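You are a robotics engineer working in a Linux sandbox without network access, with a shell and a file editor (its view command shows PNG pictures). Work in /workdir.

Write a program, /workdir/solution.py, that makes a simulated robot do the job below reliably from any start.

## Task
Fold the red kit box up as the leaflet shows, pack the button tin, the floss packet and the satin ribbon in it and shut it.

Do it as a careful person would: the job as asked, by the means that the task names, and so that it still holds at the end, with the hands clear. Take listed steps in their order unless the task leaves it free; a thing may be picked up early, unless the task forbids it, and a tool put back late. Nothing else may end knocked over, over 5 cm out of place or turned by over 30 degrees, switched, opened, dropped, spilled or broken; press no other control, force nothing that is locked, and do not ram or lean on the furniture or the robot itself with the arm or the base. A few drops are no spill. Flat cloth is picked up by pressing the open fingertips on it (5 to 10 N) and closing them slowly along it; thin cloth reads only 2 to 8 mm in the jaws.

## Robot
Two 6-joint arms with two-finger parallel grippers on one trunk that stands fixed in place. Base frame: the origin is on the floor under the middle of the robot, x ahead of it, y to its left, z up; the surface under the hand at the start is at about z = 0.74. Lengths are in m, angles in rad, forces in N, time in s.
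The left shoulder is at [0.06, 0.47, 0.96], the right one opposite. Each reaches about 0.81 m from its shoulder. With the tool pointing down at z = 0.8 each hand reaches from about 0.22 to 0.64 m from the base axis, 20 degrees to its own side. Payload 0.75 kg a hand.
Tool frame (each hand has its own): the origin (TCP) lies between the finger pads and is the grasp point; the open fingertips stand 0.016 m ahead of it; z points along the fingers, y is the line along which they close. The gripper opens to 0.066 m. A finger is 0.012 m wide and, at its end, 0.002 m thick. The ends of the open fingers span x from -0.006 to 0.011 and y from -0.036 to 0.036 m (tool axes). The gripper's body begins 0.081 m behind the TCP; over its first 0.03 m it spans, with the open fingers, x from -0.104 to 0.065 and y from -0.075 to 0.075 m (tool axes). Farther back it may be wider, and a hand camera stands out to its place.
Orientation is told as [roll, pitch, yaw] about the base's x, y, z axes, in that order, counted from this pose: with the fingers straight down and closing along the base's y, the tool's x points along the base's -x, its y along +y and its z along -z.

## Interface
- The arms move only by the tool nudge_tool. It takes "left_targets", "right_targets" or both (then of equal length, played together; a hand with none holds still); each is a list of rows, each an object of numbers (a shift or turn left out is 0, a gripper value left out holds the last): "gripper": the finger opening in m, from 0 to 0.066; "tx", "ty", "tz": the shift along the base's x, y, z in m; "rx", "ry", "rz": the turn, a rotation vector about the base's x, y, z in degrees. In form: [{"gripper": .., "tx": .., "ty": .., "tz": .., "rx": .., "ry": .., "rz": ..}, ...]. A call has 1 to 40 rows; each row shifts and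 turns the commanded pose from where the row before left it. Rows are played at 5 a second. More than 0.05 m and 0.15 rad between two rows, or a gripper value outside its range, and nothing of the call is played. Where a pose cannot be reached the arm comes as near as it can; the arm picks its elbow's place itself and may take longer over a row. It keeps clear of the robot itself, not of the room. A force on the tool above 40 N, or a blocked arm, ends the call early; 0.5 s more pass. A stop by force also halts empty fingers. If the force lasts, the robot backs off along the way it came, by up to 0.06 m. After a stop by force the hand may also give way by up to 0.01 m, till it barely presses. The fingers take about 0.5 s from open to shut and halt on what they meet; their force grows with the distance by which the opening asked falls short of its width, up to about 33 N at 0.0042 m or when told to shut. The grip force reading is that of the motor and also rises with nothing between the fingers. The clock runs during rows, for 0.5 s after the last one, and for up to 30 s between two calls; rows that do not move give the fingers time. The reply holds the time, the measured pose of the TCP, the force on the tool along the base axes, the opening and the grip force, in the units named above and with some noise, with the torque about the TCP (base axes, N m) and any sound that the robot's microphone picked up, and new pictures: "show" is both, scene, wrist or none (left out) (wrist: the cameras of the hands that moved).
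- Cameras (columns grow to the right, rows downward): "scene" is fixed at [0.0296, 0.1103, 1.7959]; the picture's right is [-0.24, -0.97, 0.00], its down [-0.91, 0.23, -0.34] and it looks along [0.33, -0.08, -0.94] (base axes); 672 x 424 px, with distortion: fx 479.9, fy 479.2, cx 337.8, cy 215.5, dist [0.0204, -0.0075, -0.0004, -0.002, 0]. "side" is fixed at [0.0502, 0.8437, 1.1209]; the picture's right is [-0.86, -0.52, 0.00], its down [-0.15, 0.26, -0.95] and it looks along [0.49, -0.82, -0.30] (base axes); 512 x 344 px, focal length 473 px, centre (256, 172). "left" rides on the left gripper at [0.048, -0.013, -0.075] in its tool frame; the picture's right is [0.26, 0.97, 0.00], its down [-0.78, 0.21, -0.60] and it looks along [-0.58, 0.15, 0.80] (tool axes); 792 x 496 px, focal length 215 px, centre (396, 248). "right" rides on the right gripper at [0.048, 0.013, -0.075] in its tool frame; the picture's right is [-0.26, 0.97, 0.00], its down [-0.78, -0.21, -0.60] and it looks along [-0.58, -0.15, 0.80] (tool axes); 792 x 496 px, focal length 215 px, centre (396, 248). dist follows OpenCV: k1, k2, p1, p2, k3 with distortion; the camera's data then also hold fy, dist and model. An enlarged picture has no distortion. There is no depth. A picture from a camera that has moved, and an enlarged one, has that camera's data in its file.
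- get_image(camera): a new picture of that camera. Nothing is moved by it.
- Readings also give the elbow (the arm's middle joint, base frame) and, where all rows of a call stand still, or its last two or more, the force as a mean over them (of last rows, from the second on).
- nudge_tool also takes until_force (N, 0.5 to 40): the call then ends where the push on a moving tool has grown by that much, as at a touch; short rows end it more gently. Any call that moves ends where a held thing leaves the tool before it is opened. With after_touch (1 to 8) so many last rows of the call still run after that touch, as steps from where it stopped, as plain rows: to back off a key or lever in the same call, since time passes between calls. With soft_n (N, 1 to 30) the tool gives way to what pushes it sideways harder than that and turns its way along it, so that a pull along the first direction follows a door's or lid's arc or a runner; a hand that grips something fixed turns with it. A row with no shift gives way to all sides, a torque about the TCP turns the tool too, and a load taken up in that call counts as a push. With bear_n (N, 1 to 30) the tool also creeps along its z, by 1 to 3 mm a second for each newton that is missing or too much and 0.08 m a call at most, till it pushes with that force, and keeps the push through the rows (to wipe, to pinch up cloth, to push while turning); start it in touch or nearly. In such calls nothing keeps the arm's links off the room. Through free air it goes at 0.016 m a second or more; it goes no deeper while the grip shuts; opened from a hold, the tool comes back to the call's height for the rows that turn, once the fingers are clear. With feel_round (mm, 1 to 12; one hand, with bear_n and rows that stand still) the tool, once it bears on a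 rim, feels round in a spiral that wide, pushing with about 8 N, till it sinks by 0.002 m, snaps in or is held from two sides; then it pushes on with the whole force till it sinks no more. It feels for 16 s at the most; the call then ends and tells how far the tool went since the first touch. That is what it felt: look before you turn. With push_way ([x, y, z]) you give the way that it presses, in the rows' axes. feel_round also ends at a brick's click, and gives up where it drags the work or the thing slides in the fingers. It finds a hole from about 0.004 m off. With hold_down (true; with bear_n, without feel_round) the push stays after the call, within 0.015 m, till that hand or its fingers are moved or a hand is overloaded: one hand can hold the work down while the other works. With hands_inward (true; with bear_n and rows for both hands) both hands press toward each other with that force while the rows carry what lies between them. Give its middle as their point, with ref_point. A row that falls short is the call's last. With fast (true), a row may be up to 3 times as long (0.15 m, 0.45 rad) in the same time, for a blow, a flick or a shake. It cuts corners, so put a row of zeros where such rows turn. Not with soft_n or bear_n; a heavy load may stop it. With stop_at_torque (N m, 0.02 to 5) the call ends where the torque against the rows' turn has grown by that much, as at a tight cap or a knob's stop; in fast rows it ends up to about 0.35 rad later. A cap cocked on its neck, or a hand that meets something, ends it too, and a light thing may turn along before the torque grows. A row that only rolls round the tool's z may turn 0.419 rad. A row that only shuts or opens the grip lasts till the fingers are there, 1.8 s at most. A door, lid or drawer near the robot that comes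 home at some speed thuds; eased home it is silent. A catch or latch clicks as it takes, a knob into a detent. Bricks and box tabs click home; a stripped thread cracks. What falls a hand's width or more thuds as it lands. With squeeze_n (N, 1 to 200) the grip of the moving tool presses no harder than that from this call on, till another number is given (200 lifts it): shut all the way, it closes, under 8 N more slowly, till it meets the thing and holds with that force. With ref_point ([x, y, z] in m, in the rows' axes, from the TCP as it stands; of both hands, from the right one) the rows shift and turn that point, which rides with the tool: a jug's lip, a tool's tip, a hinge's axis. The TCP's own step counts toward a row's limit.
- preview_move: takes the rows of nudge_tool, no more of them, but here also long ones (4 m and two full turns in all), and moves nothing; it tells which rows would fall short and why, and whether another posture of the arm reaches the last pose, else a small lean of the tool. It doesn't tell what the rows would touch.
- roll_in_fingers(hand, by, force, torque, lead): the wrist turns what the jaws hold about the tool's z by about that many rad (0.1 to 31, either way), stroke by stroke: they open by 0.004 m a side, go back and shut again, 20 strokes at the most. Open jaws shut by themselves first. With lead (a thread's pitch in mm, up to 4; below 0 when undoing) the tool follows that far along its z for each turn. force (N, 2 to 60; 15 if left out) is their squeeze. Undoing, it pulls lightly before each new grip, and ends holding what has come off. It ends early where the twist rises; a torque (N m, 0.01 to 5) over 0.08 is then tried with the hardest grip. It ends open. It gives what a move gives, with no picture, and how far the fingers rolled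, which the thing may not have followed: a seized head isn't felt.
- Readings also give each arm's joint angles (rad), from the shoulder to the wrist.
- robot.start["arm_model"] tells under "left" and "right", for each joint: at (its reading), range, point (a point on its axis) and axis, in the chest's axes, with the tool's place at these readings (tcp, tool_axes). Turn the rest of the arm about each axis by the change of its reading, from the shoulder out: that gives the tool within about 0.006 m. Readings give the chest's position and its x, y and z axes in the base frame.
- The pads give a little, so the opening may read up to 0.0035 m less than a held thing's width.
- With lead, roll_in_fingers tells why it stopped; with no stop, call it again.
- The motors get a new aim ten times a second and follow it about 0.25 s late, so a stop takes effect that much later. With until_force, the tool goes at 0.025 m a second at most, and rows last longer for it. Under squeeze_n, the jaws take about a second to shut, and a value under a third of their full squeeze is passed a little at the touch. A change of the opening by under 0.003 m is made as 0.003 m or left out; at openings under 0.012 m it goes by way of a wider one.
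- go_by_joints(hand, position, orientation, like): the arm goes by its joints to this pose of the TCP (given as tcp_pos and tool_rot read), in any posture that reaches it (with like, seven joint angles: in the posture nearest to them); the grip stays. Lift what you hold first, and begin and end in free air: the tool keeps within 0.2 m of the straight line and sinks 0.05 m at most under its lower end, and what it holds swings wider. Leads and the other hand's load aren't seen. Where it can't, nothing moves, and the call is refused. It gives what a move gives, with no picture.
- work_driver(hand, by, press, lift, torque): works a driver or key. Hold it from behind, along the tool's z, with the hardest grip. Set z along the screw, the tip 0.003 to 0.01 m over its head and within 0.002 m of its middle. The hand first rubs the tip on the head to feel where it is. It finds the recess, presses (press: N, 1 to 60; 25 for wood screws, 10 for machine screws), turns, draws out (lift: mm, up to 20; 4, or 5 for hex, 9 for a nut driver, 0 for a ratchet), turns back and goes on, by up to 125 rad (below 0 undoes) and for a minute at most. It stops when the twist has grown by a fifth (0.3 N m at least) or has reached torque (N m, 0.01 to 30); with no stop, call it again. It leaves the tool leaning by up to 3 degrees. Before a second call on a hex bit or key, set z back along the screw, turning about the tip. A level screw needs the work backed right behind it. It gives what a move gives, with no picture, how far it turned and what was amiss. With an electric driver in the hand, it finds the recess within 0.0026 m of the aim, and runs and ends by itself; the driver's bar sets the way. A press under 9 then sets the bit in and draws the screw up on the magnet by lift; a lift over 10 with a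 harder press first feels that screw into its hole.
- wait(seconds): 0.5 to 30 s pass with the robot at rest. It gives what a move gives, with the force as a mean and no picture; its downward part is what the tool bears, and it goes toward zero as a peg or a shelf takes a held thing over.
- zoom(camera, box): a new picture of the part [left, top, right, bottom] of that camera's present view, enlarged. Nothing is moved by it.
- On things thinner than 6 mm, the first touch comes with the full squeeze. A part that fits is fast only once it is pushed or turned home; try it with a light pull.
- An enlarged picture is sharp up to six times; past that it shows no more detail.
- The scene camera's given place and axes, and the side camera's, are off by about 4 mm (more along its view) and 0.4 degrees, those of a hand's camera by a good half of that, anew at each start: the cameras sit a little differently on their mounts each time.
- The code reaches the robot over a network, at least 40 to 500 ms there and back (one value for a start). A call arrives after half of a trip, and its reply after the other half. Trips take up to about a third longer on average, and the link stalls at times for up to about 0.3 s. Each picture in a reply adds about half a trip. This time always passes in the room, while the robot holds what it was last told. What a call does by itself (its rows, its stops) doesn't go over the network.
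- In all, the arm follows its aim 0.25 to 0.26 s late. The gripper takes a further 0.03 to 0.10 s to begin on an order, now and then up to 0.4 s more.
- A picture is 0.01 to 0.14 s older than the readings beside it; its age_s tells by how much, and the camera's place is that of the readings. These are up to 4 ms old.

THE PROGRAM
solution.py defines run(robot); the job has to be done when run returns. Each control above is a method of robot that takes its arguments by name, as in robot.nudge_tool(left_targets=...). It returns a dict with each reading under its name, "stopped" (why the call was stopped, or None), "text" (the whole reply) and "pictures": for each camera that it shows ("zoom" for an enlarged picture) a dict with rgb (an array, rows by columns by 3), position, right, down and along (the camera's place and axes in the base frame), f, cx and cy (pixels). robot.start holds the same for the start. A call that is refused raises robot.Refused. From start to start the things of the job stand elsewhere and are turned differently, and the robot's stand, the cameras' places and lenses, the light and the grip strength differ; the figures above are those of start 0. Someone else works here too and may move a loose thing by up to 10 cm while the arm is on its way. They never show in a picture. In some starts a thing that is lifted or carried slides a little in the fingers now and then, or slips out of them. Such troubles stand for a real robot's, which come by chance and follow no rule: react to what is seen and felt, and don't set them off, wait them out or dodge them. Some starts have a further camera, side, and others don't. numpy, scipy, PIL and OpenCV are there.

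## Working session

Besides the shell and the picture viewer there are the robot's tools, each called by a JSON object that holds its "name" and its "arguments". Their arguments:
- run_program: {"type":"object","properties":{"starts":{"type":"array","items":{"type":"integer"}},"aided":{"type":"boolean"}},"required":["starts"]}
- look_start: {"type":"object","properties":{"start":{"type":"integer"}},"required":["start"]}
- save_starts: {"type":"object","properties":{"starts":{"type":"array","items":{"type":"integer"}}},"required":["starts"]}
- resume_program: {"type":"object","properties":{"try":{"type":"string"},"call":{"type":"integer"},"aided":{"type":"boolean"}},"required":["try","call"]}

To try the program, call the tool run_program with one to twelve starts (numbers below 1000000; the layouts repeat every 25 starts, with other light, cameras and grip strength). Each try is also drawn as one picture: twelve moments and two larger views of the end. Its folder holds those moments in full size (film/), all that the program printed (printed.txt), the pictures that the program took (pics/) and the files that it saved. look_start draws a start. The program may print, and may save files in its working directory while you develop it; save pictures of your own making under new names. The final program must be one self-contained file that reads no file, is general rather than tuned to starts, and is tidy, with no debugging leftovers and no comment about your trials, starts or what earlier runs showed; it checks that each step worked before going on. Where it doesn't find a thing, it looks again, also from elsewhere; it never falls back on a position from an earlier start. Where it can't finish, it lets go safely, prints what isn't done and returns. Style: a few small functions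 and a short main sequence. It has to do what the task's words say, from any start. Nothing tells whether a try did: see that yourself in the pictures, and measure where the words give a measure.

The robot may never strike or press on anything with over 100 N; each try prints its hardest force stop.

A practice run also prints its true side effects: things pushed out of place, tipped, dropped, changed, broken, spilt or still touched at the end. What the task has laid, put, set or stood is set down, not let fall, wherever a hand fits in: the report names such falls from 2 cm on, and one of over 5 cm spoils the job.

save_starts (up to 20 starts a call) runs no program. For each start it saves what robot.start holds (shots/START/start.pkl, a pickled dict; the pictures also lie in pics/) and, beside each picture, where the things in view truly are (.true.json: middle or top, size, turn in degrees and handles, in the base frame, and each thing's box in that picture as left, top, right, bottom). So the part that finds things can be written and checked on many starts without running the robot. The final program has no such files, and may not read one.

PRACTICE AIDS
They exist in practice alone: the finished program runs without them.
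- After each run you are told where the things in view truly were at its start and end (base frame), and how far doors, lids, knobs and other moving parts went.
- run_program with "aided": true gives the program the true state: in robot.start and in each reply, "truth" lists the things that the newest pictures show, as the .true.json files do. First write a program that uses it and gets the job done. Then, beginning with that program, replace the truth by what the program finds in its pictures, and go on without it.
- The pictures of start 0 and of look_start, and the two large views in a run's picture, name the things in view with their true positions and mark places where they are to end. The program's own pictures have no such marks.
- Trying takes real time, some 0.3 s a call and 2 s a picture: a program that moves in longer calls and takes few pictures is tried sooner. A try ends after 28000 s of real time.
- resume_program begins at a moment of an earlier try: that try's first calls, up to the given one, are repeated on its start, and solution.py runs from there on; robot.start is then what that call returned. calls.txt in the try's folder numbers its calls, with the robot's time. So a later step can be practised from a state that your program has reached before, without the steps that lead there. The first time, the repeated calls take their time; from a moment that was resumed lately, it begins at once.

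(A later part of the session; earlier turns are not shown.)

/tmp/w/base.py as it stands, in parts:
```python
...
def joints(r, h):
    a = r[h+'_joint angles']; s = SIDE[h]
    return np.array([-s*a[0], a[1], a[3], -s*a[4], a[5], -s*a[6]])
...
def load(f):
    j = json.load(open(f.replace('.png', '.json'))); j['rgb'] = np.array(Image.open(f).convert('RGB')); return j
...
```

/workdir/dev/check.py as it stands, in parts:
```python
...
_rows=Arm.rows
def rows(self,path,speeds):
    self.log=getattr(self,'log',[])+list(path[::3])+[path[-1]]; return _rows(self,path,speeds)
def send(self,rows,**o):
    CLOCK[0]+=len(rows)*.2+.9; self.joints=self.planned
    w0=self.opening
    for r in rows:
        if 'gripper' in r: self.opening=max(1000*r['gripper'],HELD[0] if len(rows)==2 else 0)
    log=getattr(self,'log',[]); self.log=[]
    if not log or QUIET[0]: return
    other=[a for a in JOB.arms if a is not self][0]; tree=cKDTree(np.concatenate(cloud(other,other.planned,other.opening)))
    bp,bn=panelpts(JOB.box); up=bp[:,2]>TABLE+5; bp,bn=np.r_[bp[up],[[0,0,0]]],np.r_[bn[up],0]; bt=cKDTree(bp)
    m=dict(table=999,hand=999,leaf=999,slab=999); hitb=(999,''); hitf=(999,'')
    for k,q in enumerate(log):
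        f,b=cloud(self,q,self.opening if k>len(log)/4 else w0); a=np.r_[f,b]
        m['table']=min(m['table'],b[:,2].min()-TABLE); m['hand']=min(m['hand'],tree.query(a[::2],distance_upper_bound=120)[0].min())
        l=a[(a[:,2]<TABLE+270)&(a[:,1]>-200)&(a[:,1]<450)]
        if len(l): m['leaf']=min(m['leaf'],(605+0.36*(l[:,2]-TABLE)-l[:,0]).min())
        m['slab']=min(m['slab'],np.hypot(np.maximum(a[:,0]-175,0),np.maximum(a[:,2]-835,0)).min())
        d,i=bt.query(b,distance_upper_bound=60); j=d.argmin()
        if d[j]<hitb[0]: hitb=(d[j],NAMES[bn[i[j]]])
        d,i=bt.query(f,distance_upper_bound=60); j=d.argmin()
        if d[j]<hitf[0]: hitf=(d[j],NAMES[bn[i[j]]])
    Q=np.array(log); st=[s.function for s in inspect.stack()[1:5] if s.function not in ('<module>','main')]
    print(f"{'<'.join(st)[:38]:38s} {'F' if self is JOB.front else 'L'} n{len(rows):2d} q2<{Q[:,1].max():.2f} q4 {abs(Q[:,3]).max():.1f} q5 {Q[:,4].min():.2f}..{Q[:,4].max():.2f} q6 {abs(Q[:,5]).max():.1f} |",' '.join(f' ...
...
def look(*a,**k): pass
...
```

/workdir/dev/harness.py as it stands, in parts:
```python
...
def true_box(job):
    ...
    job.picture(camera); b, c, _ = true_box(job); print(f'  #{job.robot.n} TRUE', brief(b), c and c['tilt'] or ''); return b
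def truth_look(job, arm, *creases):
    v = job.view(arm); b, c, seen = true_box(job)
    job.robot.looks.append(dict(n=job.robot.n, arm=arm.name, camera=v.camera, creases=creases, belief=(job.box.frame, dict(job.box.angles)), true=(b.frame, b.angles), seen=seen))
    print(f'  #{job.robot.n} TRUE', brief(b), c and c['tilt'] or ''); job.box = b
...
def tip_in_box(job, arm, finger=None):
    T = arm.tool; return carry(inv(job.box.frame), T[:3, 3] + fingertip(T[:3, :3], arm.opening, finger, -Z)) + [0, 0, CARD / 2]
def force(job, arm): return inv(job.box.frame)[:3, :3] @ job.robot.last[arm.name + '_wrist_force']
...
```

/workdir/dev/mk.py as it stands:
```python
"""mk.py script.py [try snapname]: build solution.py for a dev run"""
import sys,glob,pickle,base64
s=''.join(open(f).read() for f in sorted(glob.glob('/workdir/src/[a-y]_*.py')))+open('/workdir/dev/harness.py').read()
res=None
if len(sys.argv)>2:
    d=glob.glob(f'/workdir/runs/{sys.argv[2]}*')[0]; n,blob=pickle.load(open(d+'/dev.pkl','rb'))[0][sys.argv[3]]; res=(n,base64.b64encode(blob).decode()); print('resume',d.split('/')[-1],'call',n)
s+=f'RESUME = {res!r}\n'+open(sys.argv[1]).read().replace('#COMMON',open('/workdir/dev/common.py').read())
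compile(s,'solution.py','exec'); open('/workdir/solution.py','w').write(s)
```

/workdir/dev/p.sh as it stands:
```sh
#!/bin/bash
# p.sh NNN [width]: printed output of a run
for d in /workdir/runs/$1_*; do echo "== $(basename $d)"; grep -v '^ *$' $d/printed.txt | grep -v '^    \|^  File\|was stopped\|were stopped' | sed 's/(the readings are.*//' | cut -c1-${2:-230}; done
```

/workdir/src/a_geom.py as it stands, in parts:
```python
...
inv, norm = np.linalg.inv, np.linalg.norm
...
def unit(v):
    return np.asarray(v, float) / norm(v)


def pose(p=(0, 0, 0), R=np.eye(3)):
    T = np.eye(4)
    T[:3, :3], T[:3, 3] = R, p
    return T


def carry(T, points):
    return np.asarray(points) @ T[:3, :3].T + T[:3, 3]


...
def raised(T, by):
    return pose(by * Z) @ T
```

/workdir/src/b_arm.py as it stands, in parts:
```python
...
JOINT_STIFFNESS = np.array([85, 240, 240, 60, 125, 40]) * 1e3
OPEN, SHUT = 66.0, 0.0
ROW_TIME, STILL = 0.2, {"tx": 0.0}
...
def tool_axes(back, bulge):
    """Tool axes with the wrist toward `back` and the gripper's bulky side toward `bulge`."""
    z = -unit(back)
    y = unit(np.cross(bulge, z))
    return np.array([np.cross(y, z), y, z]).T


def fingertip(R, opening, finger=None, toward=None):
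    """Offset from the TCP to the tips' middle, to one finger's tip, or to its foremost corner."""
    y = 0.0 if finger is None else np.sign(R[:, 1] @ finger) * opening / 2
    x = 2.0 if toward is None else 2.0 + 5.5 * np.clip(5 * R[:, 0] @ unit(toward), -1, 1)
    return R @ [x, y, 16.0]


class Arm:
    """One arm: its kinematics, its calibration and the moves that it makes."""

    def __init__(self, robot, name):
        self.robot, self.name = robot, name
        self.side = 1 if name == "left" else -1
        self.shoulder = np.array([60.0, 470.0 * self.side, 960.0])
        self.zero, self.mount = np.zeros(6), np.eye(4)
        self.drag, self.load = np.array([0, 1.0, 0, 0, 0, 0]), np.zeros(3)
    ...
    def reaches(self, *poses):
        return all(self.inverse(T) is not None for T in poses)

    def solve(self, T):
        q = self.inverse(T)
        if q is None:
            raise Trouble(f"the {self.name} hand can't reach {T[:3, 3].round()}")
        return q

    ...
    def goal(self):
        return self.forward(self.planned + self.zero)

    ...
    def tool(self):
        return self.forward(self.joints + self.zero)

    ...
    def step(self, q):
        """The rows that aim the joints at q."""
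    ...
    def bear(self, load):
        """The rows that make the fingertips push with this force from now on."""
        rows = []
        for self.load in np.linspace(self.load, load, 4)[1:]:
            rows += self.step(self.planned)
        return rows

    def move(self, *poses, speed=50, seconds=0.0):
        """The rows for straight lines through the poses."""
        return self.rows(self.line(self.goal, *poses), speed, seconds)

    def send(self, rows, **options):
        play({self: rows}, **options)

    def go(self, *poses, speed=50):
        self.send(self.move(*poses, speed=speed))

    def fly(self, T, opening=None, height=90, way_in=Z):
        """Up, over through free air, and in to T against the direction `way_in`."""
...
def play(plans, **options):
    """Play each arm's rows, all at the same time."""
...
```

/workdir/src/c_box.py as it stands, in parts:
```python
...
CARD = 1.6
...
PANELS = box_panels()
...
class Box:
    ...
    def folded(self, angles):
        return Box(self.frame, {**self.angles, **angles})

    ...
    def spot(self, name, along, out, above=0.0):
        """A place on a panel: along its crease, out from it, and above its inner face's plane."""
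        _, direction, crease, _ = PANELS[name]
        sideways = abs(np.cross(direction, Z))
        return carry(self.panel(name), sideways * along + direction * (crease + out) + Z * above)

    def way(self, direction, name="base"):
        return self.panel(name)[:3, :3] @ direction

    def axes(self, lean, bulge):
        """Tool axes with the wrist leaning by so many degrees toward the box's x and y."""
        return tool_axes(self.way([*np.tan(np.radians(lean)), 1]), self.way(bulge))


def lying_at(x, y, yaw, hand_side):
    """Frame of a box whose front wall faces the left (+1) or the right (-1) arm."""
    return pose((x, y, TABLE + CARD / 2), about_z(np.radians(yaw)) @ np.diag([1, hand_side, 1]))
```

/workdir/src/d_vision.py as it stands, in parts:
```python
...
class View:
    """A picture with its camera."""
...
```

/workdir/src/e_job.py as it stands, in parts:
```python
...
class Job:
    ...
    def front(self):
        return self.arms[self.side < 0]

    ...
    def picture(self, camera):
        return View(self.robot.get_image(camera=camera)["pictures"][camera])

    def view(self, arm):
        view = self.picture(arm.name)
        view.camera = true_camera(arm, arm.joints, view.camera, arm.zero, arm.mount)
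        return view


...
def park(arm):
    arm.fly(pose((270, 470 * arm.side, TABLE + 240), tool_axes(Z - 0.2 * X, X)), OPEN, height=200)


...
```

{"name": "run_program", "arguments": {"starts": [6,31,56], "aided": true}}

```text
start 6: the program ran to its end; ended at 195 s after 94 calls; force stops 1, the hardest at 40 N; side effects: kit box is still touched; picture: runs/018_start6/film.png
truly, at the start (base frame, m): red kit box middle [0.443, -0.066, 0.741], turned 5.0 degrees; button tin middle [0.654, 0.322, 0.749], turned 73.0 degrees; red kit box inside top [0.443, -0.065, 0.742], turned 5.0 degrees; floss packet middle [0.349, 0.343, 0.749], turned 29.0 degrees; satin ribbon middle [0.47, -0.402, 0.749], turned 156.0 degrees; red kit box lid middle [0.424, 0.151, 0.741], turned to 0.0 degrees (shut 90.0, open 0.0); red kit box left front ear middle [0.346, -0.186, 0.741], turned to -0.0 degrees (shut 90.0, open 0.0); red kit box left lid wing middle [0.326, 0.146, 0.741], turned to 0.0 degrees (shut 90.0, open 0.0); red kit box front wall middle [0.452, -0.177, 0.741], turned to -0.0 degrees (shut 90.0, open 0.0); red kit box lid flap middle [0.415, 0.253, 0.741], turned to 0.0 degrees (shut 90.0, open 0.0); red kit box wall top middle [0.454, -0.205, 0.741], turned to -0.0 degrees (shut 90.0, open 0.0); red kit box inner wall middle [0.457, -0.233, 0.741], turned to -0.0 degrees (shut 90.0, open 0.0); red kit box left side middle [0.336, -0.075, 0.741], turned to -0.0 degrees (shut 90.0, open 0.0); red kit box back wall middle [0.433, 0.044, 0.741], turned to -0.0 degrees (shut 90.0, open 0.0); red kit box right lid wing middle [0.522, 0.163, 0.741], turned to 0.0 degrees (shut 90.0, open 0.0); red kit box left back ear middle [0.327,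 0.034, 0.741], turned to 0.0 degrees (shut 90.0, open 0.0)
truly, at the end (base frame, m): red kit box middle [0.487, -0.016, 0.741], turned 5.0 degrees; button tin middle [0.654, 0.322, 0.749], turned 73.0 degrees; red kit box inside top [0.487, -0.015, 0.742], turned 5.0 degrees; floss packet middle [0.349, 0.343, 0.749], turned 29.0 degrees; satin ribbon middle [0.47, -0.402, 0.749], turned 156.0 degrees; red kit box left side middle [0.381, -0.026, 0.742], turned to 1.1 degrees (shut 90.0, open 0.0); red kit box right side middle [0.594, -0.006, 0.743], turned to 4.1 degrees (shut 90.0, open 0.0); red kit box back wall middle [0.477, 0.094, 0.741], turned to 0.0 degrees (shut 90.0, open 0.0); red kit box left front ear middle [0.391, -0.137, 0.742], turned to 0.0 degrees (shut 90.0, open 0.0); red kit box front wall middle [0.498, -0.126, 0.741], turned to 0.0 degrees (shut 90.0, open 0.0); red kit box left back ear middle [0.37, 0.083, 0.742], turned to 0.1 degrees (shut 90.0, open 0.0); red kit box right back ear middle [0.583, 0.104, 0.743], turned to 0.0 degrees (shut 90.0, open 0.0); red kit box wall top middle [0.5, -0.155, 0.741], turned to 0.0 degrees (shut 90.0, open 0.0); red kit box right front ear middle [0.604, -0.117, 0.743], turned to 0.0 degrees (shut 90.0, open 0.0); red kit box inner wall middle [0.503, -0.182, 0.741], turned to 0.0 degrees (shut 90.0, open 0.0); red kit box lid middle [0.466, 0.201, 0.741], turned to -0.0 degrees (shut 90.0, open 0.0)
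truly, parts that move: red kit box lid turns from 90 (shut) to 0 (open) degrees: 0 at the start, 0 to 0 on the way, -0 at the end; red kit box left front ear turns from 90 (shut) to 0 (open) degrees: -0 at the start, -0 to -0 on the way, 0 at the end; red kit box left lid wing turns from 90 (shut) to 0 (open) degrees: 0 at the start, 0 to 0.1 on the way, 0.1 at the end; red kit box front wall turns from 90 (shut) to 0 (open) degrees: -0 at the start, -0 to 0.1 on the way, 0 at the end; red kit box lid flap turns from 90 (shut) to 0 (open) degrees: 0 at the start, 0 to 0 on the way, 0 at the end; red kit box wall top turns from 90 (shut) to 0 (open) degrees: -0 at the start, -0 to -0 on the way, 0 at the end; red kit box inner wall turns from 90 (shut) to 0 (open) degrees: -0 at the start, -0 to -0 on the way, 0 at the end; red kit box left side turns from 90 (shut) to 0 (open) degrees: -0 at the start, -0 to 1.1 on the way, 1.1 at the end

start 31: the program ran to its end; ended at 205 s after 103 calls; force stops 1, the hardest at 40 N; side effects: kit box is still touched; picture: runs/018_start31/film.png
truly, at the start (base frame, m): red kit box middle [0.443, -0.066, 0.741], turned 5.0 degrees; button tin middle [0.654, 0.322, 0.749], turned 73.0 degrees; red kit box inside top [0.442, -0.065, 0.742], turned 5.0 degrees; floss packet middle [0.349, 0.343, 0.749], turned 29.0 degrees; satin ribbon middle [0.47, -0.402, 0.749], turned 156.0 degrees; red kit box lid middle [0.424, 0.151, 0.741], turned to 0.0 degrees (shut 90.0, open 0.0); red kit box left lid wing middle [0.326, 0.146, 0.741], turned to 0.0 degrees (shut 90.0, open 0.0); red kit box lid flap middle [0.416, 0.253, 0.741], turned to 0.0 degrees (shut 90.0, open 0.0); red kit box back wall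 middle [0.433, 0.044, 0.741], turned to -0.0 degrees (shut 90.0, open 0.0); red kit box left back ear middle [0.327, 0.034, 0.741], turned to 0.0 degrees (shut 90.0, open 0.0); red kit box right lid wing middle [0.522, 0.163, 0.741], turned to 0.0 degrees (shut 90.0, open 0.0); red kit box left side middle [0.336, -0.075, 0.741], turned to -0.0 degrees (shut 90.0, open 0.0); red kit box right back ear middle [0.54, 0.052, 0.741], turned to 0.0 degrees (shut 90.0, open 0.0); red kit box left front ear middle [0.346, -0.187, 0.741], turned to -0.0 degrees (shut 90.0, open 0.0); red kit box front wall middle [0.452, -0.177, 0.741], turned to -0.0 degrees (shut 90.0, open 0.0); red kit box wall top middle [0.454, -0.205, 0.741], turned to -0.0 degrees (shut 90.0, open 0.0)
truly, at the end (base frame, m): red kit box middle [0.475, -0.015, 0.741], turned 5.0 degrees; button tin middle [0.654, 0.322, 0.749], turned 73.0 degrees; red kit box inside top [0.475, -0.014, 0.742], turned 5.0 degrees; floss packet middle [0.349, 0.343, 0.749], turned 29.0 degrees; satin ribbon middle [0.47, -0.402, 0.749], turned 156.0 degrees; red kit box left side middle [0.369, -0.024, 0.741], turned to 0.1 degrees (shut 90.0, open 0.0); red kit box back wall middle [0.466, 0.095, 0.741], turned to 0.0 degrees (shut 90.0, open 0.0); red kit box right side middle [0.582, -0.006, 0.743], turned to 4.0 degrees (shut 90.0, open 0.0); red kit box left front ear middle [0.378, -0.135, 0.741], turned to 0.0 degrees (shut 90.0, open 0.0); red kit box front wall middle [0.485, -0.125, 0.741], turned to 0.0 degrees (shut 90.0, open 0.0); red kit box left back ear middle [0.359, 0.085, 0.741], turned to 0.0 degrees (shut 90.0, open 0.0); red kit box right back ear middle [0.572, 0.104, 0.743], turned to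 0.0 degrees (shut 90.0, open 0.0); red kit box wall top middle [0.487, -0.154, 0.741], turned to -0.0 degrees (shut 90.0, open 0.0); red kit box right front ear middle [0.591, -0.117, 0.743], turned to 0.0 degrees (shut 90.0, open 0.0); red kit box inner wall middle [0.49, -0.181, 0.741], turned to 0.0 degrees (shut 90.0, open 0.0); red kit box lid middle [0.457, 0.202, 0.741], turned to -0.0 degrees (shut 90.0, open 0.0)
truly, parts that move: red kit box lid turns from 90 (shut) to 0 (open) degrees: 0 at the start, 0 to 0 on the way, -0 at the end; red kit box left lid wing turns from 90 (shut) to 0 (open) degrees: 0 at the start, 0 to 0.1 on the way, 0.1 at the end; red kit box lid flap turns from 90 (shut) to 0 (open) degrees: 0 at the start, 0 to 0.1 on the way, 0.1 at the end; red kit box back wall turns from 90 (shut) to 0 (open) degrees: -0 at the start, -0 to -0 on the way, 0 at the end; red kit box left back ear turns from 90 (shut) to 0 (open) degrees: 0 at the start, 0 to 0.1 on the way, 0 at the end; red kit box right lid wing turns from 90 (shut) to 0 (open) degrees: 0 at the start, 0 to 0.1 on the way, 0.1 at the end; red kit box left side turns from 90 (shut) to 0 (open) degrees: -0 at the start, -0 to 0.7 on the way, 0.1 at the end; red kit box right back ear turns from 90 (shut) to 0 (open) degrees: 0 at the start, 0 to 0 on the way, 0 at the end

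start 56: the program ran to its end; ended at 215 s after 102 calls; force stops 1, the hardest at 40 N; side effects: kit box is still touched; picture: runs/018_start56/film.png
truly, at the start (base frame, m): red kit box middle [0.443, -0.066, 0.741], turned 5.0 degrees; button tin middle [0.654, 0.322, 0.749], turned 73.0 degrees; red kit box inside top [0.442, -0.065, 0.742], turned 5.0 degrees; floss packet middle [0.349, 0.343, 0.749], turned 29.0 degrees; satin ribbon middle [0.47, -0.402, 0.749], turned 156.0 degrees; red kit box left lid wing middle [0.326, 0.146, 0.741], turned to 0.0 degrees (shut 90.0, open 0.0); red kit box lid flap middle [0.416, 0.253, 0.741], turned to 0.0 degrees (shut 90.0, open 0.0); red kit box lid middle [0.424, 0.151, 0.741], turned to 0.0 degrees (shut 90.0, open 0.0); red kit box left side middle [0.336, -0.075, 0.741], turned to -0.0 degrees (shut 90.0, open 0.0); red kit box right lid wing middle [0.522, 0.163, 0.741], turned to 0.0 degrees (shut 90.0, open 0.0); red kit box left front ear middle [0.346, -0.187, 0.741], turned to -0.0 degrees (shut 90.0, open 0.0); red kit box left back ear middle [0.327, 0.034, 0.741], turned to 0.0 degrees (shut 90.0, open 0.0); red kit box back wall middle [0.433, 0.044, 0.741], turned to -0.0 degrees (shut 90.0, open 0.0); red kit box front wall middle [0.452, -0.177, 0.741], turned to -0.0 degrees (shut 90.0, open 0.0); red kit box wall top middle [0.454, -0.205, 0.741], turned to -0.0 degrees (shut 90.0, open 0.0); red kit box inner wall middle [0.457, -0.233, 0.741], turned to -0.0 degrees (shut 90.0, open 0.0)
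truly, at the end (base frame, m): red kit box middle [0.488, -0.015, 0.741], turned 8.0 degrees; button tin middle [0.654, 0.322, 0.749], turned 73.0 degrees; red kit box inside top [0.487, -0.014, 0.742], turned 8.0 degrees; floss packet middle [0.349, 0.343, 0.749], turned 29.0 degrees; satin ribbon middle [0.47, -0.402, 0.749], turned 156.0 degrees; red kit box left side middle [0.382, -0.031, 0.741], turned to -0.0 degrees (shut 90.0, open 0.0); red kit box right side middle [0.594, 0.0, 0.743], turned to 4.4 degrees (shut 90.0, open 0.0); red kit box back wall middle [0.472, 0.094, 0.741], turned to 0.0 degrees (shut 90.0, open 0.0); red kit box left front ear middle [0.398, -0.141, 0.741], turned to 0.0 degrees (shut 90.0, open 0.0); red kit box front wall middle [0.503, -0.125, 0.741], turned to 0.0 degrees (shut 90.0, open 0.0); red kit box left back ear middle [0.366, 0.078, 0.741], turned to 0.1 degrees (shut 90.0, open 0.0); red kit box right back ear middle [0.578, 0.108, 0.743], turned to 0.0 degrees (shut 90.0, open 0.0); red kit box wall top middle [0.507, -0.153, 0.741], turned to 0.0 degrees (shut 90.0, open 0.0); red kit box right front ear middle [0.609, -0.111, 0.743], turned to 0.0 degrees (shut 90.0, open 0.0); red kit box inner wall middle [0.511, -0.181, 0.741], turned to 0.0 degrees (shut 90.0, open 0.0); red kit box lid middle [0.457, 0.2, 0.741], turned to -0.0 degrees (shut 90.0, open 0.0)
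truly, parts that move: red kit box left lid wing turns from 90 (shut) to 0 (open) degrees: 0 at the start, 0 to 0.1 on the way, 0.1 at the end; red kit box lid flap turns from 90 (shut) to 0 (open) degrees: 0 at the start, 0 to 0.3 on the way, 0.3 at the end; red kit box lid turns from 90 (shut) to 0 (open) degrees: 0 at the start, 0 to 0 on the way, -0 at the end; red kit box left side turns from 90 (shut) to 0 (open) degrees: -0 at the start, -0 to 0.1 on the way, -0 at the end; red kit box right lid wing turns from 90 (shut) to 0 (open) degrees: 0 at the start, 0 to 0.1 on the way, 0.1 at the end; red kit box left front ear turns from 90 (shut) to 0 (open) degrees: -0 at the start, -0 to 0.1 on the way, 0 at the end; red kit box left back ear turns from 90 (shut) to 0 (open) degrees: 0 at the start, 0 to 0.1 on the way, 0.1 at the end; red kit box back wall turns from 90 (shut) to 0 (open) degrees: -0 at the start, -0 to -0 on the way, 0 at the end
```

```bash
cd /workdir && dev/p.sh 018 | grep -v 'TRUE\|snap\|^cal\|^slide'
```

```text
== 018_start31
f (0, 0) N 10 P 4 v 100 | r49.8 z1.0 y-1 F[15.   7.9] r36.7 z5.7 y-4 F[11.5 -9. ] => 0 moved [ 1.1 -0.7]
f (10, 0) N 10 P 4 v 25 | r52.4 z-0.5 y-0 F[20.8  5.3] r36.7 z8.7 y-8 F[12.4 -3.6] => 1 moved [-0.   0.5]
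far side (20, 0) unreachable
f (10, 20) N 10 P 8 v 25 | r52.9 z0.7 y1 F[17.7  6.3] r52.7 z16.5 y2 F[17.1 -3.8] => 19 moved [-0.   0.1]
rest 3.6
  #60 !! stopped in row 11 (right hand): the force on the tool passed its limit at 40 N 
stopped in row 11 (right hand): the force on the tool passed its limit at 40 N 
n (10, 0) N 5 P 8 v 25 | r39.4 z4.5 y7 F[6.4 2.1] r36.3 z26.7 y9 F[-0.4 -4.3] => 0 moved [ 8.5 -6.3]
near side (20, 0) unreachable
n (10, 20) N 10 P 8 v 25 | r35.8 z1.2 y10 F[6.6 6.1] r35.6 z25.6 y7 F[ 0.3 -4.7] => 0 moved [12.6  1.1]
near side (20, 25) unreachable
n (0, 0) N 5 P 4 v 25 | r42.7 z1.0 y6 F[8.6 3.5] r42.5 z17.8 y6 F[ 3.  -5.4] => 0 moved [0.3 0. ]
n (10, 0) N 5 P 4 v 100 | r50.5 z-0.2 y3 F[10.   4.2] r40.2 z20.6 y4 F[-2.8 -3.6] => 1 moved [ 1.8 -0. ]
n (20, 0) N 5 P 4 v 25 | r50.7 z-0.3 y1 F[9.2 5.9] r42.8 z19.4 y5 F[ 0.2 -4.6] => 0 moved [ 1.8 -0.1]
n (10, 20) N 10 P 8 v 100 | r51.3 z0.1 y5 F[18.4 18.7] r33.5 z24.2 y12 F[-0.8 -4.4] => 0 moved [ 4.5 -0.7]
near side (20, 25) unreachable
== 018_start56
f (0, 0) N 5 P 4 v 100 | r51.0 z1.7 y1 F[11.4  3.5] r37.7 z5.2 y-3 F[13.4 -8.2] => 0 moved [ 2. -1.]
f (10, 0) N 5 P 4 v 25 | r53.4 z1.2 y1 F[17.   0.8] r37.0 z9.9 y-7 F[13.9 -4.6] => 0 moved [-0.   0.4]
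the right hand can't reach [ 512. -118.  780.]
far side (20, 0) unreachable
f (10, 20) N 10 P 8 v 100 | r51.8 z1.0 y-2 F[21.8  2.6] r52.0 z18.2 y-2 F[17.9 -3.6] => 20 moved [-1.2  2. ]
rest 4.1
  #59 !! stopped in row 10 (right hand): the force on the tool passed its limit at 40 N 
stopped in row 10 (right hand): the force on the tool passed its limit at 40 N 
n (10, 0) N 5 P 4 v 25 | r38.8 z3.8 y7 F[5.8 1.1] r42.7 z23.6 y4 F[ 0.8 -4.3] => 0 moved [12.4 -7.7]
near side (20, 0) unreachable
n (10, 20) N 10 P 8 v 25 | r35.7 z1.4 y9 F[7.  6.4] r35.1 z25.3 y7 F[ 0.2 -4.1] => 0 moved [5.1 0. ]
near side (20, 25) unreachable
n (0, 0) N 10 P 8 v 25 | r47.1 z1.0 y2 F[12.5 10.8] r33.1 z17.6 y10 F[ 0.6 -5.4] => 0 moved [ 3.5 -0.1]
n (10, 0) N 5 P 8 v 25 | r49.7 z-0.1 y3 F[9.7 4.5] r32.9 z21.3 y11 F[ 0.3 -4.4] => 0 moved [9.4 1.7]
n (20, 0) N 10 P 8 v 100 | r42.2 z0.0 y7 F[7.3 6.8] r34.8 z21.5 y10 F[ 0.7 -4.3] => 0 moved [12.5  2.7]
n (10, 20) N 5 P 8 v 25 | r49.9 z-0.0 y4 F[11.6  9.3] r34.6 z23.1 y11 F[ 1.1 -4.7] => 0 moved [3.9 0.1]
near side (20, 25) unreachable
== 018_start6
f (0, 0) N 5 P 8 v 100 | r50.0 z1.9 y-1 F[13.   3.3] r33.6 z4.2 y-4 F[12.1 -9.5] => 0 moved [ 1.8 -0.5]
f (10, 0) N 5 P 8 v 25 | r52.9 z1.3 y1 F[13.6  3.4] r52.3 z14.6 y1 F[18.6 -4. ] => 16 moved [-0.7  0.4]
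far side (20, 0) unreachable
f (10, 20) N 10 P 8 v 25 | r52.5 z0.3 y2 F[20.  3.] r52.7 z16.9 y2 F[17.2 -3.9] => 19 moved [ 0.  -0.3]
rest 3.8
  #60 !! stopped in row 12 (right hand): the force on the tool passed its limit at 40 N 
stopped in row 12 (right hand): the force on the tool passed its limit at 40 N 
n (10, 0) N 10 P 4 v 25 | r33.5 z-0.4 y13 F[5.5 3.5] r40.1 z24.6 y5 F[ 0.4 -4.4] => 0 moved [19.6 -3.5]
n (20, 0) N 5 P 4 v 25 | r41.6 z2.6 y6 F[5.1 2.9] r42.7 z23.2 y4 F[ 0.6 -4.2] => 0 moved [ 3.  -0.8]
n (10, 20) N 10 P 8 v 100 | r36.8 z1.2 y9 F[6.5 5.7] r35.5 z23.2 y10 F[ 1.4 -5.3] => 0 moved [16.7  2.8]
near side (20, 25) unreachable
n (0, 0) N 5 P 4 v 25 | r47.0 z1.8 y4 F[10.   5.4] r42.4 z20.2 y5 F[ 3.7 -4.6] => 0 moved [0.3 0. ]
n (10, 0) N 5 P 4 v 100 | r50.4 z-0.1 y4 F[11.3  5.8] r40.8 z18.4 y7 F[-0.  -4.6] => 1 moved [ 1.7 -0.4]
rest 1.1
```

```bash
cd /workdir && cat > dev/s8.py <<'E'
#COMMON
def hold2(job, x, y, load):
    arm, box = job.rear, job.box
    R = box.axes((-8, -28), X); T = pose(carry(box.frame, (x, y, CARD / 2)) - fingertip(R, SHUT, toward=-Z), R)
    if arm.load.any(): arm.send(arm.bear(0 * Z))
    arm.fly(raised(T, 15), SHUT, height=40); arm.send(arm.move(T) + arm.bear(load))
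    print('hold', force(job, arm), arm.tool[:3, 3] - arm.goal[:3, 3])
def trial(job, name, lean, N, P, mu=0.9, top=17, along=10, over=2):
    arm, box = job.front, job.box; out = box.way(PANELS[name][1]); s = PANELS[name][1][0]
    R = box.axes((s * lean[0], lean[1]), Y); off = fingertip(R, OPEN, out, -Z)
    at = lambda r, a, h=0: pose(box.folded({name: a}).spot(name, along, r, h - CARD / 2) - off, R)
    o = []
    def note():
        p = tip_in_box(job, arm, out); x = s * p[0] - 81
        o.append(f"r{np.hypot(x, p[2]):.1f} z{p[2]:.1f} y{p[1]-along:.0f} F{force(job, arm)[[0,2]]*[s,1]}|")
    if not arm.reaches(at(60, 0, 12), at(50, top)): print(name, lean, 'unreachable'); return
    arm.fly(at(59, 0, 12), OPEN, height=20)
    arm.send(arm.move(at(59, 0, 0.5)) + arm.bear(-N * (Z + mu * out)) + arm.move(at(52 - over, 0, 0.5), speed=15)); note()
    arm.send(arm.bear(-N * Z - (P + 2) * out)); note()
    arm.send(arm.bear(-P * out)); note()
    arm.send(arm.move(*[at(52 - over, a, 0.5) for a in np.linspace(0, top, 4)[1:]], speed=40)); note()
    job.picture(arm.name); b = true_box(job)[0]
    print(name[0], lean, 'N', N, 'P', P, '|', *o, '=>', round(b.angles[name]), 'moved', carry(inv(box.frame), b.spot(name, along, 0))[:2] - [81 * s, along], 'q', arm.joints[3:5])
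    arm.send(arm.bear(0 * Z) + arm.move(at(70, 15)))
    job.picture(arm.name); job.box = true_box(job)[0]; a = job.box.angles[name]; job.box.angles[name] = 0
    if a > 1.0:
        print('rest', a); T = pose(job.box.spot(name, along, 40) - fingertip(R, OPEN, out, -Z), R); arm.fly(raised(T, 15), height=30); arm.go(T); arm.go(raised(T, 20))
def script(job):
    VERB[0] = 0
    for k, a in enumerate([((10, 20), 6, 8), ((10, 20), 6, 12), ((20, 0), 6, 8), ((20, 0), 6, 12), ((10, 0), 6, 10), ((15, 10), 10, 10), ((15, -10), 6, 10), ((25, -15), 6, 10)]):
        if k % 2 == 0: hold2(job, 0, 0, -25 * Z - 5 * X)
        try: trial(job, 'near side', *a)
        except Trouble as e: print(e); job.front.go(raised(job.front.goal, 30))
E
python3 dev/mk.py dev/s8.py 018_start6 nea
```

```text
resume 018_start6 call 57
```

{"name": "resume_program", "arguments": {"try": "018_start6", "call": 57, "aided": true}}

```text
start 6: the program ran to its end; ended at 222 s after 60 calls; force stops 0; side effects: kit box is still touched; picture: runs/019_start6/film.png
truly, at the start (base frame, m): red kit box middle [0.443, -0.066, 0.741], turned 5.0 degrees; button tin middle [0.654, 0.322, 0.749], turned 73.0 degrees; red kit box inside top [0.443, -0.065, 0.742], turned 5.0 degrees; floss packet middle [0.349, 0.343, 0.749], turned 29.0 degrees; satin ribbon middle [0.47, -0.402, 0.749], turned 156.0 degrees; red kit box lid middle [0.424, 0.151, 0.741], turned to 0.0 degrees (shut 90.0, open 0.0); red kit box left front ear middle [0.346, -0.186, 0.741], turned to -0.0 degrees (shut 90.0, open 0.0); red kit box left lid wing middle [0.326, 0.146, 0.741], turned to 0.0 degrees (shut 90.0, open 0.0); red kit box front wall middle [0.452, -0.177, 0.741], turned to -0.0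 degrees (shut 90.0, open 0.0); red kit box lid flap middle [0.415, 0.253, 0.741], turned to 0.0 degrees (shut 90.0, open 0.0); red kit box wall top middle [0.454, -0.205, 0.741], turned to -0.0 degrees (shut 90.0, open 0.0); red kit box inner wall middle [0.457, -0.233, 0.741], turned to -0.0 degrees (shut 90.0, open 0.0); red kit box left side middle [0.336, -0.075, 0.741], turned to -0.0 degrees (shut 90.0, open 0.0); red kit box back wall middle [0.433, 0.044, 0.741], turned to -0.0 degrees (shut 90.0, open 0.0); red kit box right lid wing middle [0.522, 0.163, 0.741], turned to 0.0 degrees (shut 90.0, open 0.0); red kit box left back ear middle [0.327, 0.034, 0.741], turned to 0.0 degrees (shut 90.0, open 0.0)
truly, at the end (base frame, m): red kit box middle [0.449, -0.029, 0.741], turned 1.0 degrees; button tin middle [0.654, 0.322, 0.749], turned 73.0 degrees; red kit box inside top [0.449, -0.027, 0.742], turned 1.0 degrees; floss packet middle [0.349, 0.343, 0.749], turned 29.0 degrees; satin ribbon middle [0.47, -0.402, 0.749], turned 156.0 degrees; red kit box left side middle [0.342, -0.031, 0.741], turned to 1.0 degrees (shut 90.0, open 0.0); red kit box back wall middle [0.446, 0.082, 0.741], turned to 0.0 degrees (shut 90.0, open 0.0); red kit box left front ear middle [0.345, -0.142, 0.741], turned to 0.0 degrees (shut 90.0, open 0.0); red kit box right side middle [0.556, -0.026, 0.743], turned to 4.1 degrees (shut 90.0, open 0.0); red kit box front wall middle [0.451, -0.139, 0.741], turned to 0.0 degrees (shut 90.0, open 0.0); red kit box left back ear middle [0.34, 0.079, 0.741], turned to 0.1 degrees (shut 90.0, open 0.0); red kit box right back ear middle [0.553, 0.084, 0.743], turned to 0.0 degrees (shut 90.0, open 0.0); red kit box wall top middle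 [0.452, -0.168, 0.741], turned to -0.0 degrees (shut 90.0, open 0.0); red kit box right front ear middle [0.558, -0.138, 0.743], turned to 0.0 degrees (shut 90.0, open 0.0); red kit box inner wall middle [0.453, -0.196, 0.741], turned to -0.0 degrees (shut 90.0, open 0.0); red kit box lid middle [0.444, 0.189, 0.741], turned to -0.0 degrees (shut 90.0, open 0.0)
truly, parts that move: red kit box lid turns from 90 (shut) to 0 (open) degrees: 0 at the start, 0 to 0 on the way, -0 at the end; red kit box left front ear turns from 90 (shut) to 0 (open) degrees: -0 at the start, -0 to -0 on the way, 0 at the end; red kit box left lid wing turns from 90 (shut) to 0 (open) degrees: 0 at the start, 0 to 0.1 on the way, 0.1 at the end; red kit box front wall turns from 90 (shut) to 0 (open) degrees: -0 at the start, -0 to -0 on the way, 0 at the end; red kit box lid flap turns from 90 (shut) to 0 (open) degrees: 0 at the start, 0 to 0 on the way, 0 at the end; red kit box wall top turns from 90 (shut) to 0 (open) degrees: -0 at the start, -0 to -0 on the way, -0 at the end; red kit box inner wall turns from 90 (shut) to 0 (open) degrees: -0 at the start, -0 to -0 on the way, -0 at the end; red kit box left side turns from 90 (shut) to 0 (open) degrees: -0 at the start, -0 to 15.4 on the way, 1 at the end
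```

```bash
cd /workdir && dev/p.sh 019 260 | grep -v 'TRUE\|snap\|^cal\|^slide'
```

```text
== 019_start6
hold [-0.  -6.5 30.8] [ 0.8 -0.7  0.5]
n (10, 20) N 6 P 8 | r64.6 z-0.3 y1 F[20.3 21.3]| r54.3 z0.1 y-1 F[14.5 11.3]| r48.5 z0.1 y-0 F[10.8  3.1]| r49.1 z13.6 y-0 F[ 4.9 -6.7]| => 15 moved [1.  0.1] q [0.2 0.4]
n (10, 20) N 6 P 12 | r53.4 z-0.1 y1 F[13.6 14.2]| r49.9 z-0.1 y2 F[16.   9.1]| r49.6 z0.2 y2 F[17.   3.8]| r49.9 z12.8 y2 F[11.6 -5.1]| => 15 moved [-0.   0.1] q [0.2 0.5]
hold [-1.9 -8.6 33.9] [ 0.4 -0.7  0.9]
near side (20, 0) unreachable
near side (20, 0) unreachable
hold [ -2.  -10.2  30.1] [ 1.7 -1.3  1. ]
n (10, 0) N 6 P 10 | r56.8 z-0.6 y-2 F[11.1  9.5]| r50.1 z-0.2 y0 F[15.9  7.9]| r50.0 z-0.7 y1 F[13.2  2.8]| r50.6 z11.8 y-0 F[ 8.8 -4.9]| => 15 moved [1.  1.6] q [-0.2  0.9]
rest 1.5
n (15, 10) N 10 P 10 | r58.7 z-0.1 y1 F[19.  19.2]| r57.9 z-0.1 y0 F[20.7 19.3]| r50.3 z-0.1 y2 F[15.6  5.9]| r51.2 z11.2 y1 F[ 9.9 -4.9]| => 14 moved [-0.  -0.1] q [-0.2  0.6]
rest 1.6
hold [ 2.2 -3.1 28.2] [ 0.2 -0.7  0.3]
n (15, -10) N 6 P 10 | r58.1 z0.2 y-2 F[11.8 10.1]| r53.9 z0.2 y-1 F[15.  11.3]| r52.7 z0.2 y-1 F[12.4  3.4]| r51.0 z4.8 y4 F[ 9.2 -7.7]| => 8 moved [-0.   1.1] q [-0.4  1.1]
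rest 2.4
near side (25, -15) unreachable
```

```bash
cd /workdir
ls runs/002_start0/pics runs/003_start0/pics | head -40
```

```text
runs/002_start0/pics:
000_left.json
000_left.png
000_right.json
000_right.png
000_scene.json
000_scene.png
000_side.json
000_side.png
001_zoom.json
001_zoom.png
002_zoom.json
002_zoom.png
003_zoom.json
003_zoom.png
004_zoom.json
004_zoom.png
005_zoom.json
005_zoom.png
006_zoom.json
006_zoom.png
007_zoom.json
007_zoom.png

runs/003_start0/pics:
000_left.json
000_left.png
000_right.json
000_right.png
000_scene.json
000_scene.png
000_side.json
000_side.png
005_scene.json
005_scene.png
006_zoom.json
006_zoom.png
007_zoom.json
007_zoom.png
008_zoom.json
```

View /workdir/runs/002_start0/pics/001_zoom.png

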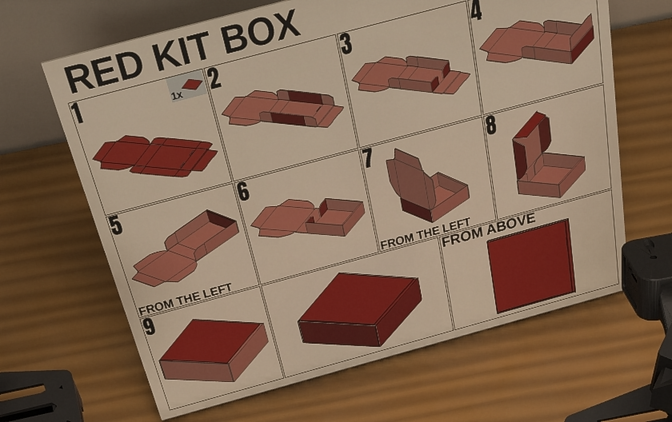

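```bash
cd /workdir && python3 - <<'E'
s=open('src/b_arm.py').read()
old=s[s.index("def fingertip("):s.index("class Arm:")]
new='''def fingertip(R, opening, finger=None, toward=(), depth=0):
    """Offset from the TCP to the fingertips' middle, or to the tip of the finger on the side `finger`.

    For each direction in `toward`, it is moved out to the surface of the fingers' last `depth` mm.
    """
    sides = (1, -1) if finger is None else (np.sign(R[:, 1] @ finger),)
    corners = np.array([R @ [x, side * (opening / 2 + y), 16 - d] for d in (0, depth) for side in sides
                        for x in (-3.5 - 0.4 * d, 7.5 + 0.25 * d) for y in (-0.35 + 0.1 * d, 1.15 + 0.45 * d)])
    middle = corners[:len(corners) // 2].mean(axis=0)
    return middle + sum((way * max((corners - middle) @ way) for way in toward), np.zeros(3))


'''
s=s.replace(old,new)
open('src/b_arm.py','w').write(s)
h=open('dev/harness.py').read()
h=h.replace("fingertip(T[:3, :3], arm.opening, finger, -Z)","fingertip(T[:3, :3], arm.opening, finger, [-Z])")
h=h.replace("    v = job.view(arm); b, c, seen = true_box(job)\n","    v = job.view(arm); b, c, seen = true_box(job); job.box = b; z = scene_zoom(job); b, c, seen2 = true_box(job); seen |= seen2\n")
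h=h.replace("def truth_look(job, arm, *creases):\n","""def scene_zoom(job):
    v = View(job.robot.start['pictures']['scene']) if not hasattr(job, 'scene') else job.scene
    job.robot.get_image(camera='scene')
def truth_look(job, arm, *creases):
    belief = (job.box.frame, dict(job.box.angles))
""").replace("belief=(job.box.frame, dict(job.box.angles))","belief=belief")
open('dev/harness.py','w').write(h)
c=open('dev/check.py').read()
c=c.replace("def rows(self,path,speeds):\n    self.log=getattr(self,'log',[])+list(path[::3])+[path[-1]]; return _rows(self,path,speeds)","_step=Arm.step\ndef rows(self,path,speeds,seconds=0):\n    self.log=getattr(self,'log',[])+list(path[::3])+[path[-1]]; return _rows(self,path,speeds,seconds)\ndef step(self,q):\n    if inspect.stack(0)[1].function not in ('<genexpr>','bear'): self.log=getattr(self,'log',[])+[q]\n    return _step(self,q)\nArm.step=step\ndef play(plans,**o):\n    for a,r in plans.items(): send(a,r)")
c=c.replace("if s.function not in ('<module>','main')]","if s.function not in ('<module>','main','play')]")
open('dev/check.py','w').write(c)
E
cat > src/f_fold.py <<'E'


# ----------------------------------------------------------------- folding

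def end_of(job, arm):
    """Mirrors box coordinates so that y points to this arm's end of the box."""
    return np.array([1, 1 if arm is job.front else -1, 1])


def survey(job, arm, *creases):
    """Look at the box from above, from this arm's end of it."""
    end = end_of(job, arm)
    R = job.box.axes((-5, 28) * end[:2], Y * end)
    arm.fly(pose(carry(job.box.frame, (0, 120, 110) * end), R))
    look(job, arm, *creases)


def let_up(arm):
    if arm.load.any():
        arm.send(arm.bear(0 * Z) + arm.move(raised(arm.goal, 20)))


def slide(job, x, y):
    """Slide the box to a place, with a fingertip of each hand on it."""
    target = lying_at(x, y * job.side, 0, job.side)
    spots = np.array([[0, 40, CARD / 2], [0, -190, CARD / 2]])
    starts, ends = carry(job.box.frame, spots), carry(target, spots * 1.01)
    seconds, plans = norm(ends - starts, axis=1).max() / 60, {}
    for arm, start, end in zip((job.front, job.rear), starts, ends):
        let_up(arm)
        for lean in (0.35, 0.6, 0.85):
            R = tool_axes(Z + lean * (arm.side * Y - 0.3 * X), X + arm.side * Y)
            T = pose(start - fingertip(R, SHUT, toward=[-Z]), R)
            if arm.reaches(T, raised(T, 90), pose(end - start) @ T):
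                break
        arm.fly(raised(T, 15), SHUT)
        plans[arm] = (arm.move(T, seconds=0.4) + arm.bear(-8 * Z) + arm.bear(4 * unit(end - start) - 8 * Z)
                      + arm.move(pose(end - start) @ T, speed=200, seconds=seconds))
    play(plans)
    play({arm: arm.bear(0 * Z) + arm.move(raised(arm.goal, 70), speed=100) for arm in plans})
    job.box.frame = target
    survey(job, job.front)


def hold(job, arm, y, brace=np.zeros(3)):
    """Hold the base down with the shut fingers, braced against a push."""
    end = end_of(job, arm)
    R = job.box.axes((0, 28) * end[:2], Y * end)
    T = pose(carry(job.box.frame, (0, y, CARD / 2)) - fingertip(R, SHUT, toward=[-Z]), R)
    let_up(arm)
    arm.fly(raised(T, 15), SHUT)
    arm.send(arm.move(T) + arm.bear(brace - 25 * Z))


def lift_edge(arm, box, name, along, length, R, force=10):
    """Push a fingertip against a flat panel's edge and swing it up, so that the panel stays ajar."""
    flat = box.folded({name: 0})
    outward = flat.way(PANELS[name][1])
    tip = fingertip(R, OPEN, outward, [-Z, -outward])

    def at(out, angle=0, above=0):
        return pose(flat.folded({name: angle}).spot(name, along, out, above - CARD / 2) - tip, R)

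    arm.fly(at(length + 6, above=12), OPEN)
    rows = arm.move(at(length + 6)) + arm.bear(-6 * (Z + outward)) + arm.move(at(length - 2), speed=15)
    rows += arm.bear(-6 * Z - (force + 2) * outward) + 2 * [STILL] + arm.bear(-force * outward) + 2 * [STILL]
    arm.send(rows)
    rows = []
    for angle in np.arange(3, 55, 6):
        arm.load = -force * flat.folded({name: angle}).way(PANELS[name][1], name)
        rows += arm.step(arm.solve(at(length - 2, angle)))
    arm.send(rows + 2 * [STILL] + arm.bear(0 * Z) + arm.move(at(length + 14, 45), at(length + 14, 10)))
    box.angles[name] = 28


def touching(box, name, along, out, R, opening, finger=None, depth=0):
    """The pose in which a fingertip touches a panel's outer face."""
    tip = fingertip(R, opening, finger, [box.way(Z, name)], depth)
    return pose(box.spot(name, along, out, -CARD / 2) - tip, R)


def sweep(box, name, angles, *contact):
    """Fingertip poses that follow a panel through these angles."""
    steps = [np.linspace(a, b, 2 + int(abs(b - a) / 10)) for a, b in zip(angles, angles[1:])]
    return [touching(box.folded({name: a}), name, *contact) for a in np.concatenate(steps)]


def fold_side(job, end):
    arm, name, out = job.front, end + " side", X if end == "far" else -X
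    R, outward = job.box.axes((12 * out[0], 22), Y), job.box.way(out)
    hold(job, job.rear, 5, 5 * outward)
    look(job, arm)
    lift_edge(arm, job.box, name, 20, 52, R)
    look(job, arm, name)
    contact = (20, 41, R, OPEN, outward)
    arm.go(*sweep(job.box, name, (10, 90 + job.spring, 65), *contact))
    job.box.angles[name] = 90
    survey(job, arm, name)


def fold_ear(job, arm, name):
    end, along = end_of(job, arm), 119 if name.startswith("far") else -119
    R = job.box.axes((0, 22) * end[:2], Y * end)
    path = sweep(job.box, name, (job.box.angles[name] - 25, 86 + job.spring, 60), along, 42, R, SHUT, None, 12)
    arm.fly(path[0], SHUT)
    arm.go(*path)
    job.box.angles[name] = 86
    survey(job, arm, name)
E
cat > /tmp/w/s1.py <<'E'
QUIET[0]=True
for a in job.arms: park(a)
QUIET[0]=False
slide(job,447,0); fold_side(job,'near'); slide(job,380,25); fold_side(job,'far')
hold(job,job.rear,-55); fold_ear(job,job.front,'far front ear'); fold_ear(job,job.front,'near front ear')
E
python3 dev/check.py 1 /tmp/w/s1.py
```

```text
fly<slide                              F n18 q2<0.72 q4 0.3 q5 0.63..1.16 q6 1.3 |  |
fly<slide                              L n16 q2<0.62 q4 0.4 q5 0.56..1.16 q6 1.1 |  |
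slide                                  F n16 q2<0.85 q4 0.3 q5 0.60..0.68 q6 1.3 |  |
slide                                  L n16 q2<0.65 q4 0.5 q5 0.52..0.55 q6 1.0 |  |
slide                                  F n 9 q2<0.83 q4 0.3 q5 0.69..0.82 q6 1.4 |  |
slide                                  L n 9 q2<0.60 q4 0.5 q5 0.53..0.68 q6 1.0 |  |
fly<survey<slide                       F n11 q2<0.71 q4 0.6 q5 0.71..0.86 q6 1.8 |  |
fly<hold<fold_side                     L n15 q2<0.92 q4 0.5 q5 0.69..0.90 q6 2.1 | table 53 |
hold<fold_side                         L n 7 q2<0.95 q4 0.5 q5 0.75..0.77 q6 2.0 | table 38 |
fly<lift_edge<fold_side                F n10 q2<0.63 q4 0.6 q5 0.37..0.71 q6 2.5 | hand 39 |
lift_edge<fold_side                    F n22 q2<0.67 q4 0.1 q5 0.34..0.36 q6 2.4 | table 54 hand 29 |
lift_edge<fold_side                    F n22 q2<0.66 q4 0.1 q5 0.36..0.47 q6 2.5 | table 56 hand 29 |
go<fold_side                           F n16 q2<0.68 q4 0.2 q5 0.36..0.55 q6 2.4 | table 58 hand 1 | fing near side 1
fly<survey<fold_side                   F n 9 q2<0.62 q4 0.6 q5 0.50..0.71 q6 2.4 | hand 21 | fing near side 18
fly<slide                              F n13 q2<0.82 q4 0.6 q5 0.71..0.85 q6 1.8 | hand 5 |
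let_up<slide                           L n 8 q2<0.94 q4 0.5 q5 0.76..0.78 q6 2.0 | table 43 hand 36 |
fly<slide                              L n17 q2<0.90 q4 0.5 q5 0.55..0.90 q6 2.1 | hand 38 |
slide                                  F n18 q2<0.85 q4 0.3 q5 0.49..0.70 q6 1.4 |  | body near front ear 17 fing near side 1
slide                                  L n18 q2<0.62 q4 0.6 q5 0.39..0.54 q6 0.9 |  | fing near back ear 25
slide                                  F n 9 q2<0.66 q4 0.3 q5 0.50..0.65 q6 1.4 |  | fing near side 1
slide                                  L n 9 q2<0.51 q4 0.5 q5 0.40..0.56 q6 1.1 |  |
fly<survey<slide                       F n11 q2<0.52 q4 0.6 q5 0.58..0.70 q6 1.7 |  |
fly<hold<fold_side                     L n15 q2<0.83 q4 0.5 q5 0.57..0.77 q6 2.2 | table 53 |
hold<fold_side                         L n 7 q2<0.86 q4 0.5 q5 0.62..0.64 q6 2.1 | table 38 | body near side 24
fly<lift_edge<fold_side                F n14 q2<1.10 q4 0.6 q5 0.58..1.36 q6 2.2 | hand 19 leaf 57 |
lift_edge<fold_side                    F n22 q2<1.12 q4 0.5 q5 1.19..1.24 q6 2.1 | table 54 hand 32 leaf 53 |
lift_edge<fold_side                    F n22 q2<1.13 q4 0.5 q5 1.18..1.28 q6 2.1 | table 56 hand 14 leaf 50 |
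go<fold_side                           F n16 q2<1.11 q4 0.5 q5 1.04..1.25 q6 2.1 | table 58 hand 1 leaf 54 | fing far side 1
fly<survey<fold_side                   F n11 q2<0.90 q4 0.6 q5 0.58..1.20 q6 2.1 | hand 3 | fing far side 18
let_up<hold                            L n 8 q2<0.85 q4 0.5 q5 0.63..0.65 q6 2.1 | table 43 |
fly<hold                               L n10 q2<0.81 q4 0.6 q5 0.57..0.78 q6 2.2 | table 53 |
hold                                   L n 7 q2<0.74 q4 0.7 q5 0.55..0.56 q6 1.9 | table 38 |
fly<fold_ear                           F n 9 q2<0.73 q4 0.6 q5 0.58..0.94 q6 1.9 |  | fing far front ear 20
go<fold_ear                            F n17 q2<0.73 q4 0.5 q5 0.69..0.84 q6 1.9 |  | fing far front ear 0
fly<survey<fold_ear                    F n 7 q2<0.59 q4 0.6 q5 0.58..0.81 q6 1.9 |  | fing far front ear 20
fly<fold_ear                           F n 7 q2<0.34 q4 0.7 q5 0.39..0.58 q6 2.0 | slab 29 | fing near front ear 20
go<fold_ear                            F n17 q2<0.49 q4 0.7 q5 0.39..0.54 q6 1.9 | slab 29 | fing near front ear 0
fly<survey<fold_ear                    F n 7 q2<0.41 q4 0.6 q5 0.52..0.64 q6 2.0 |  | fing near front ear 20
clock 140
```

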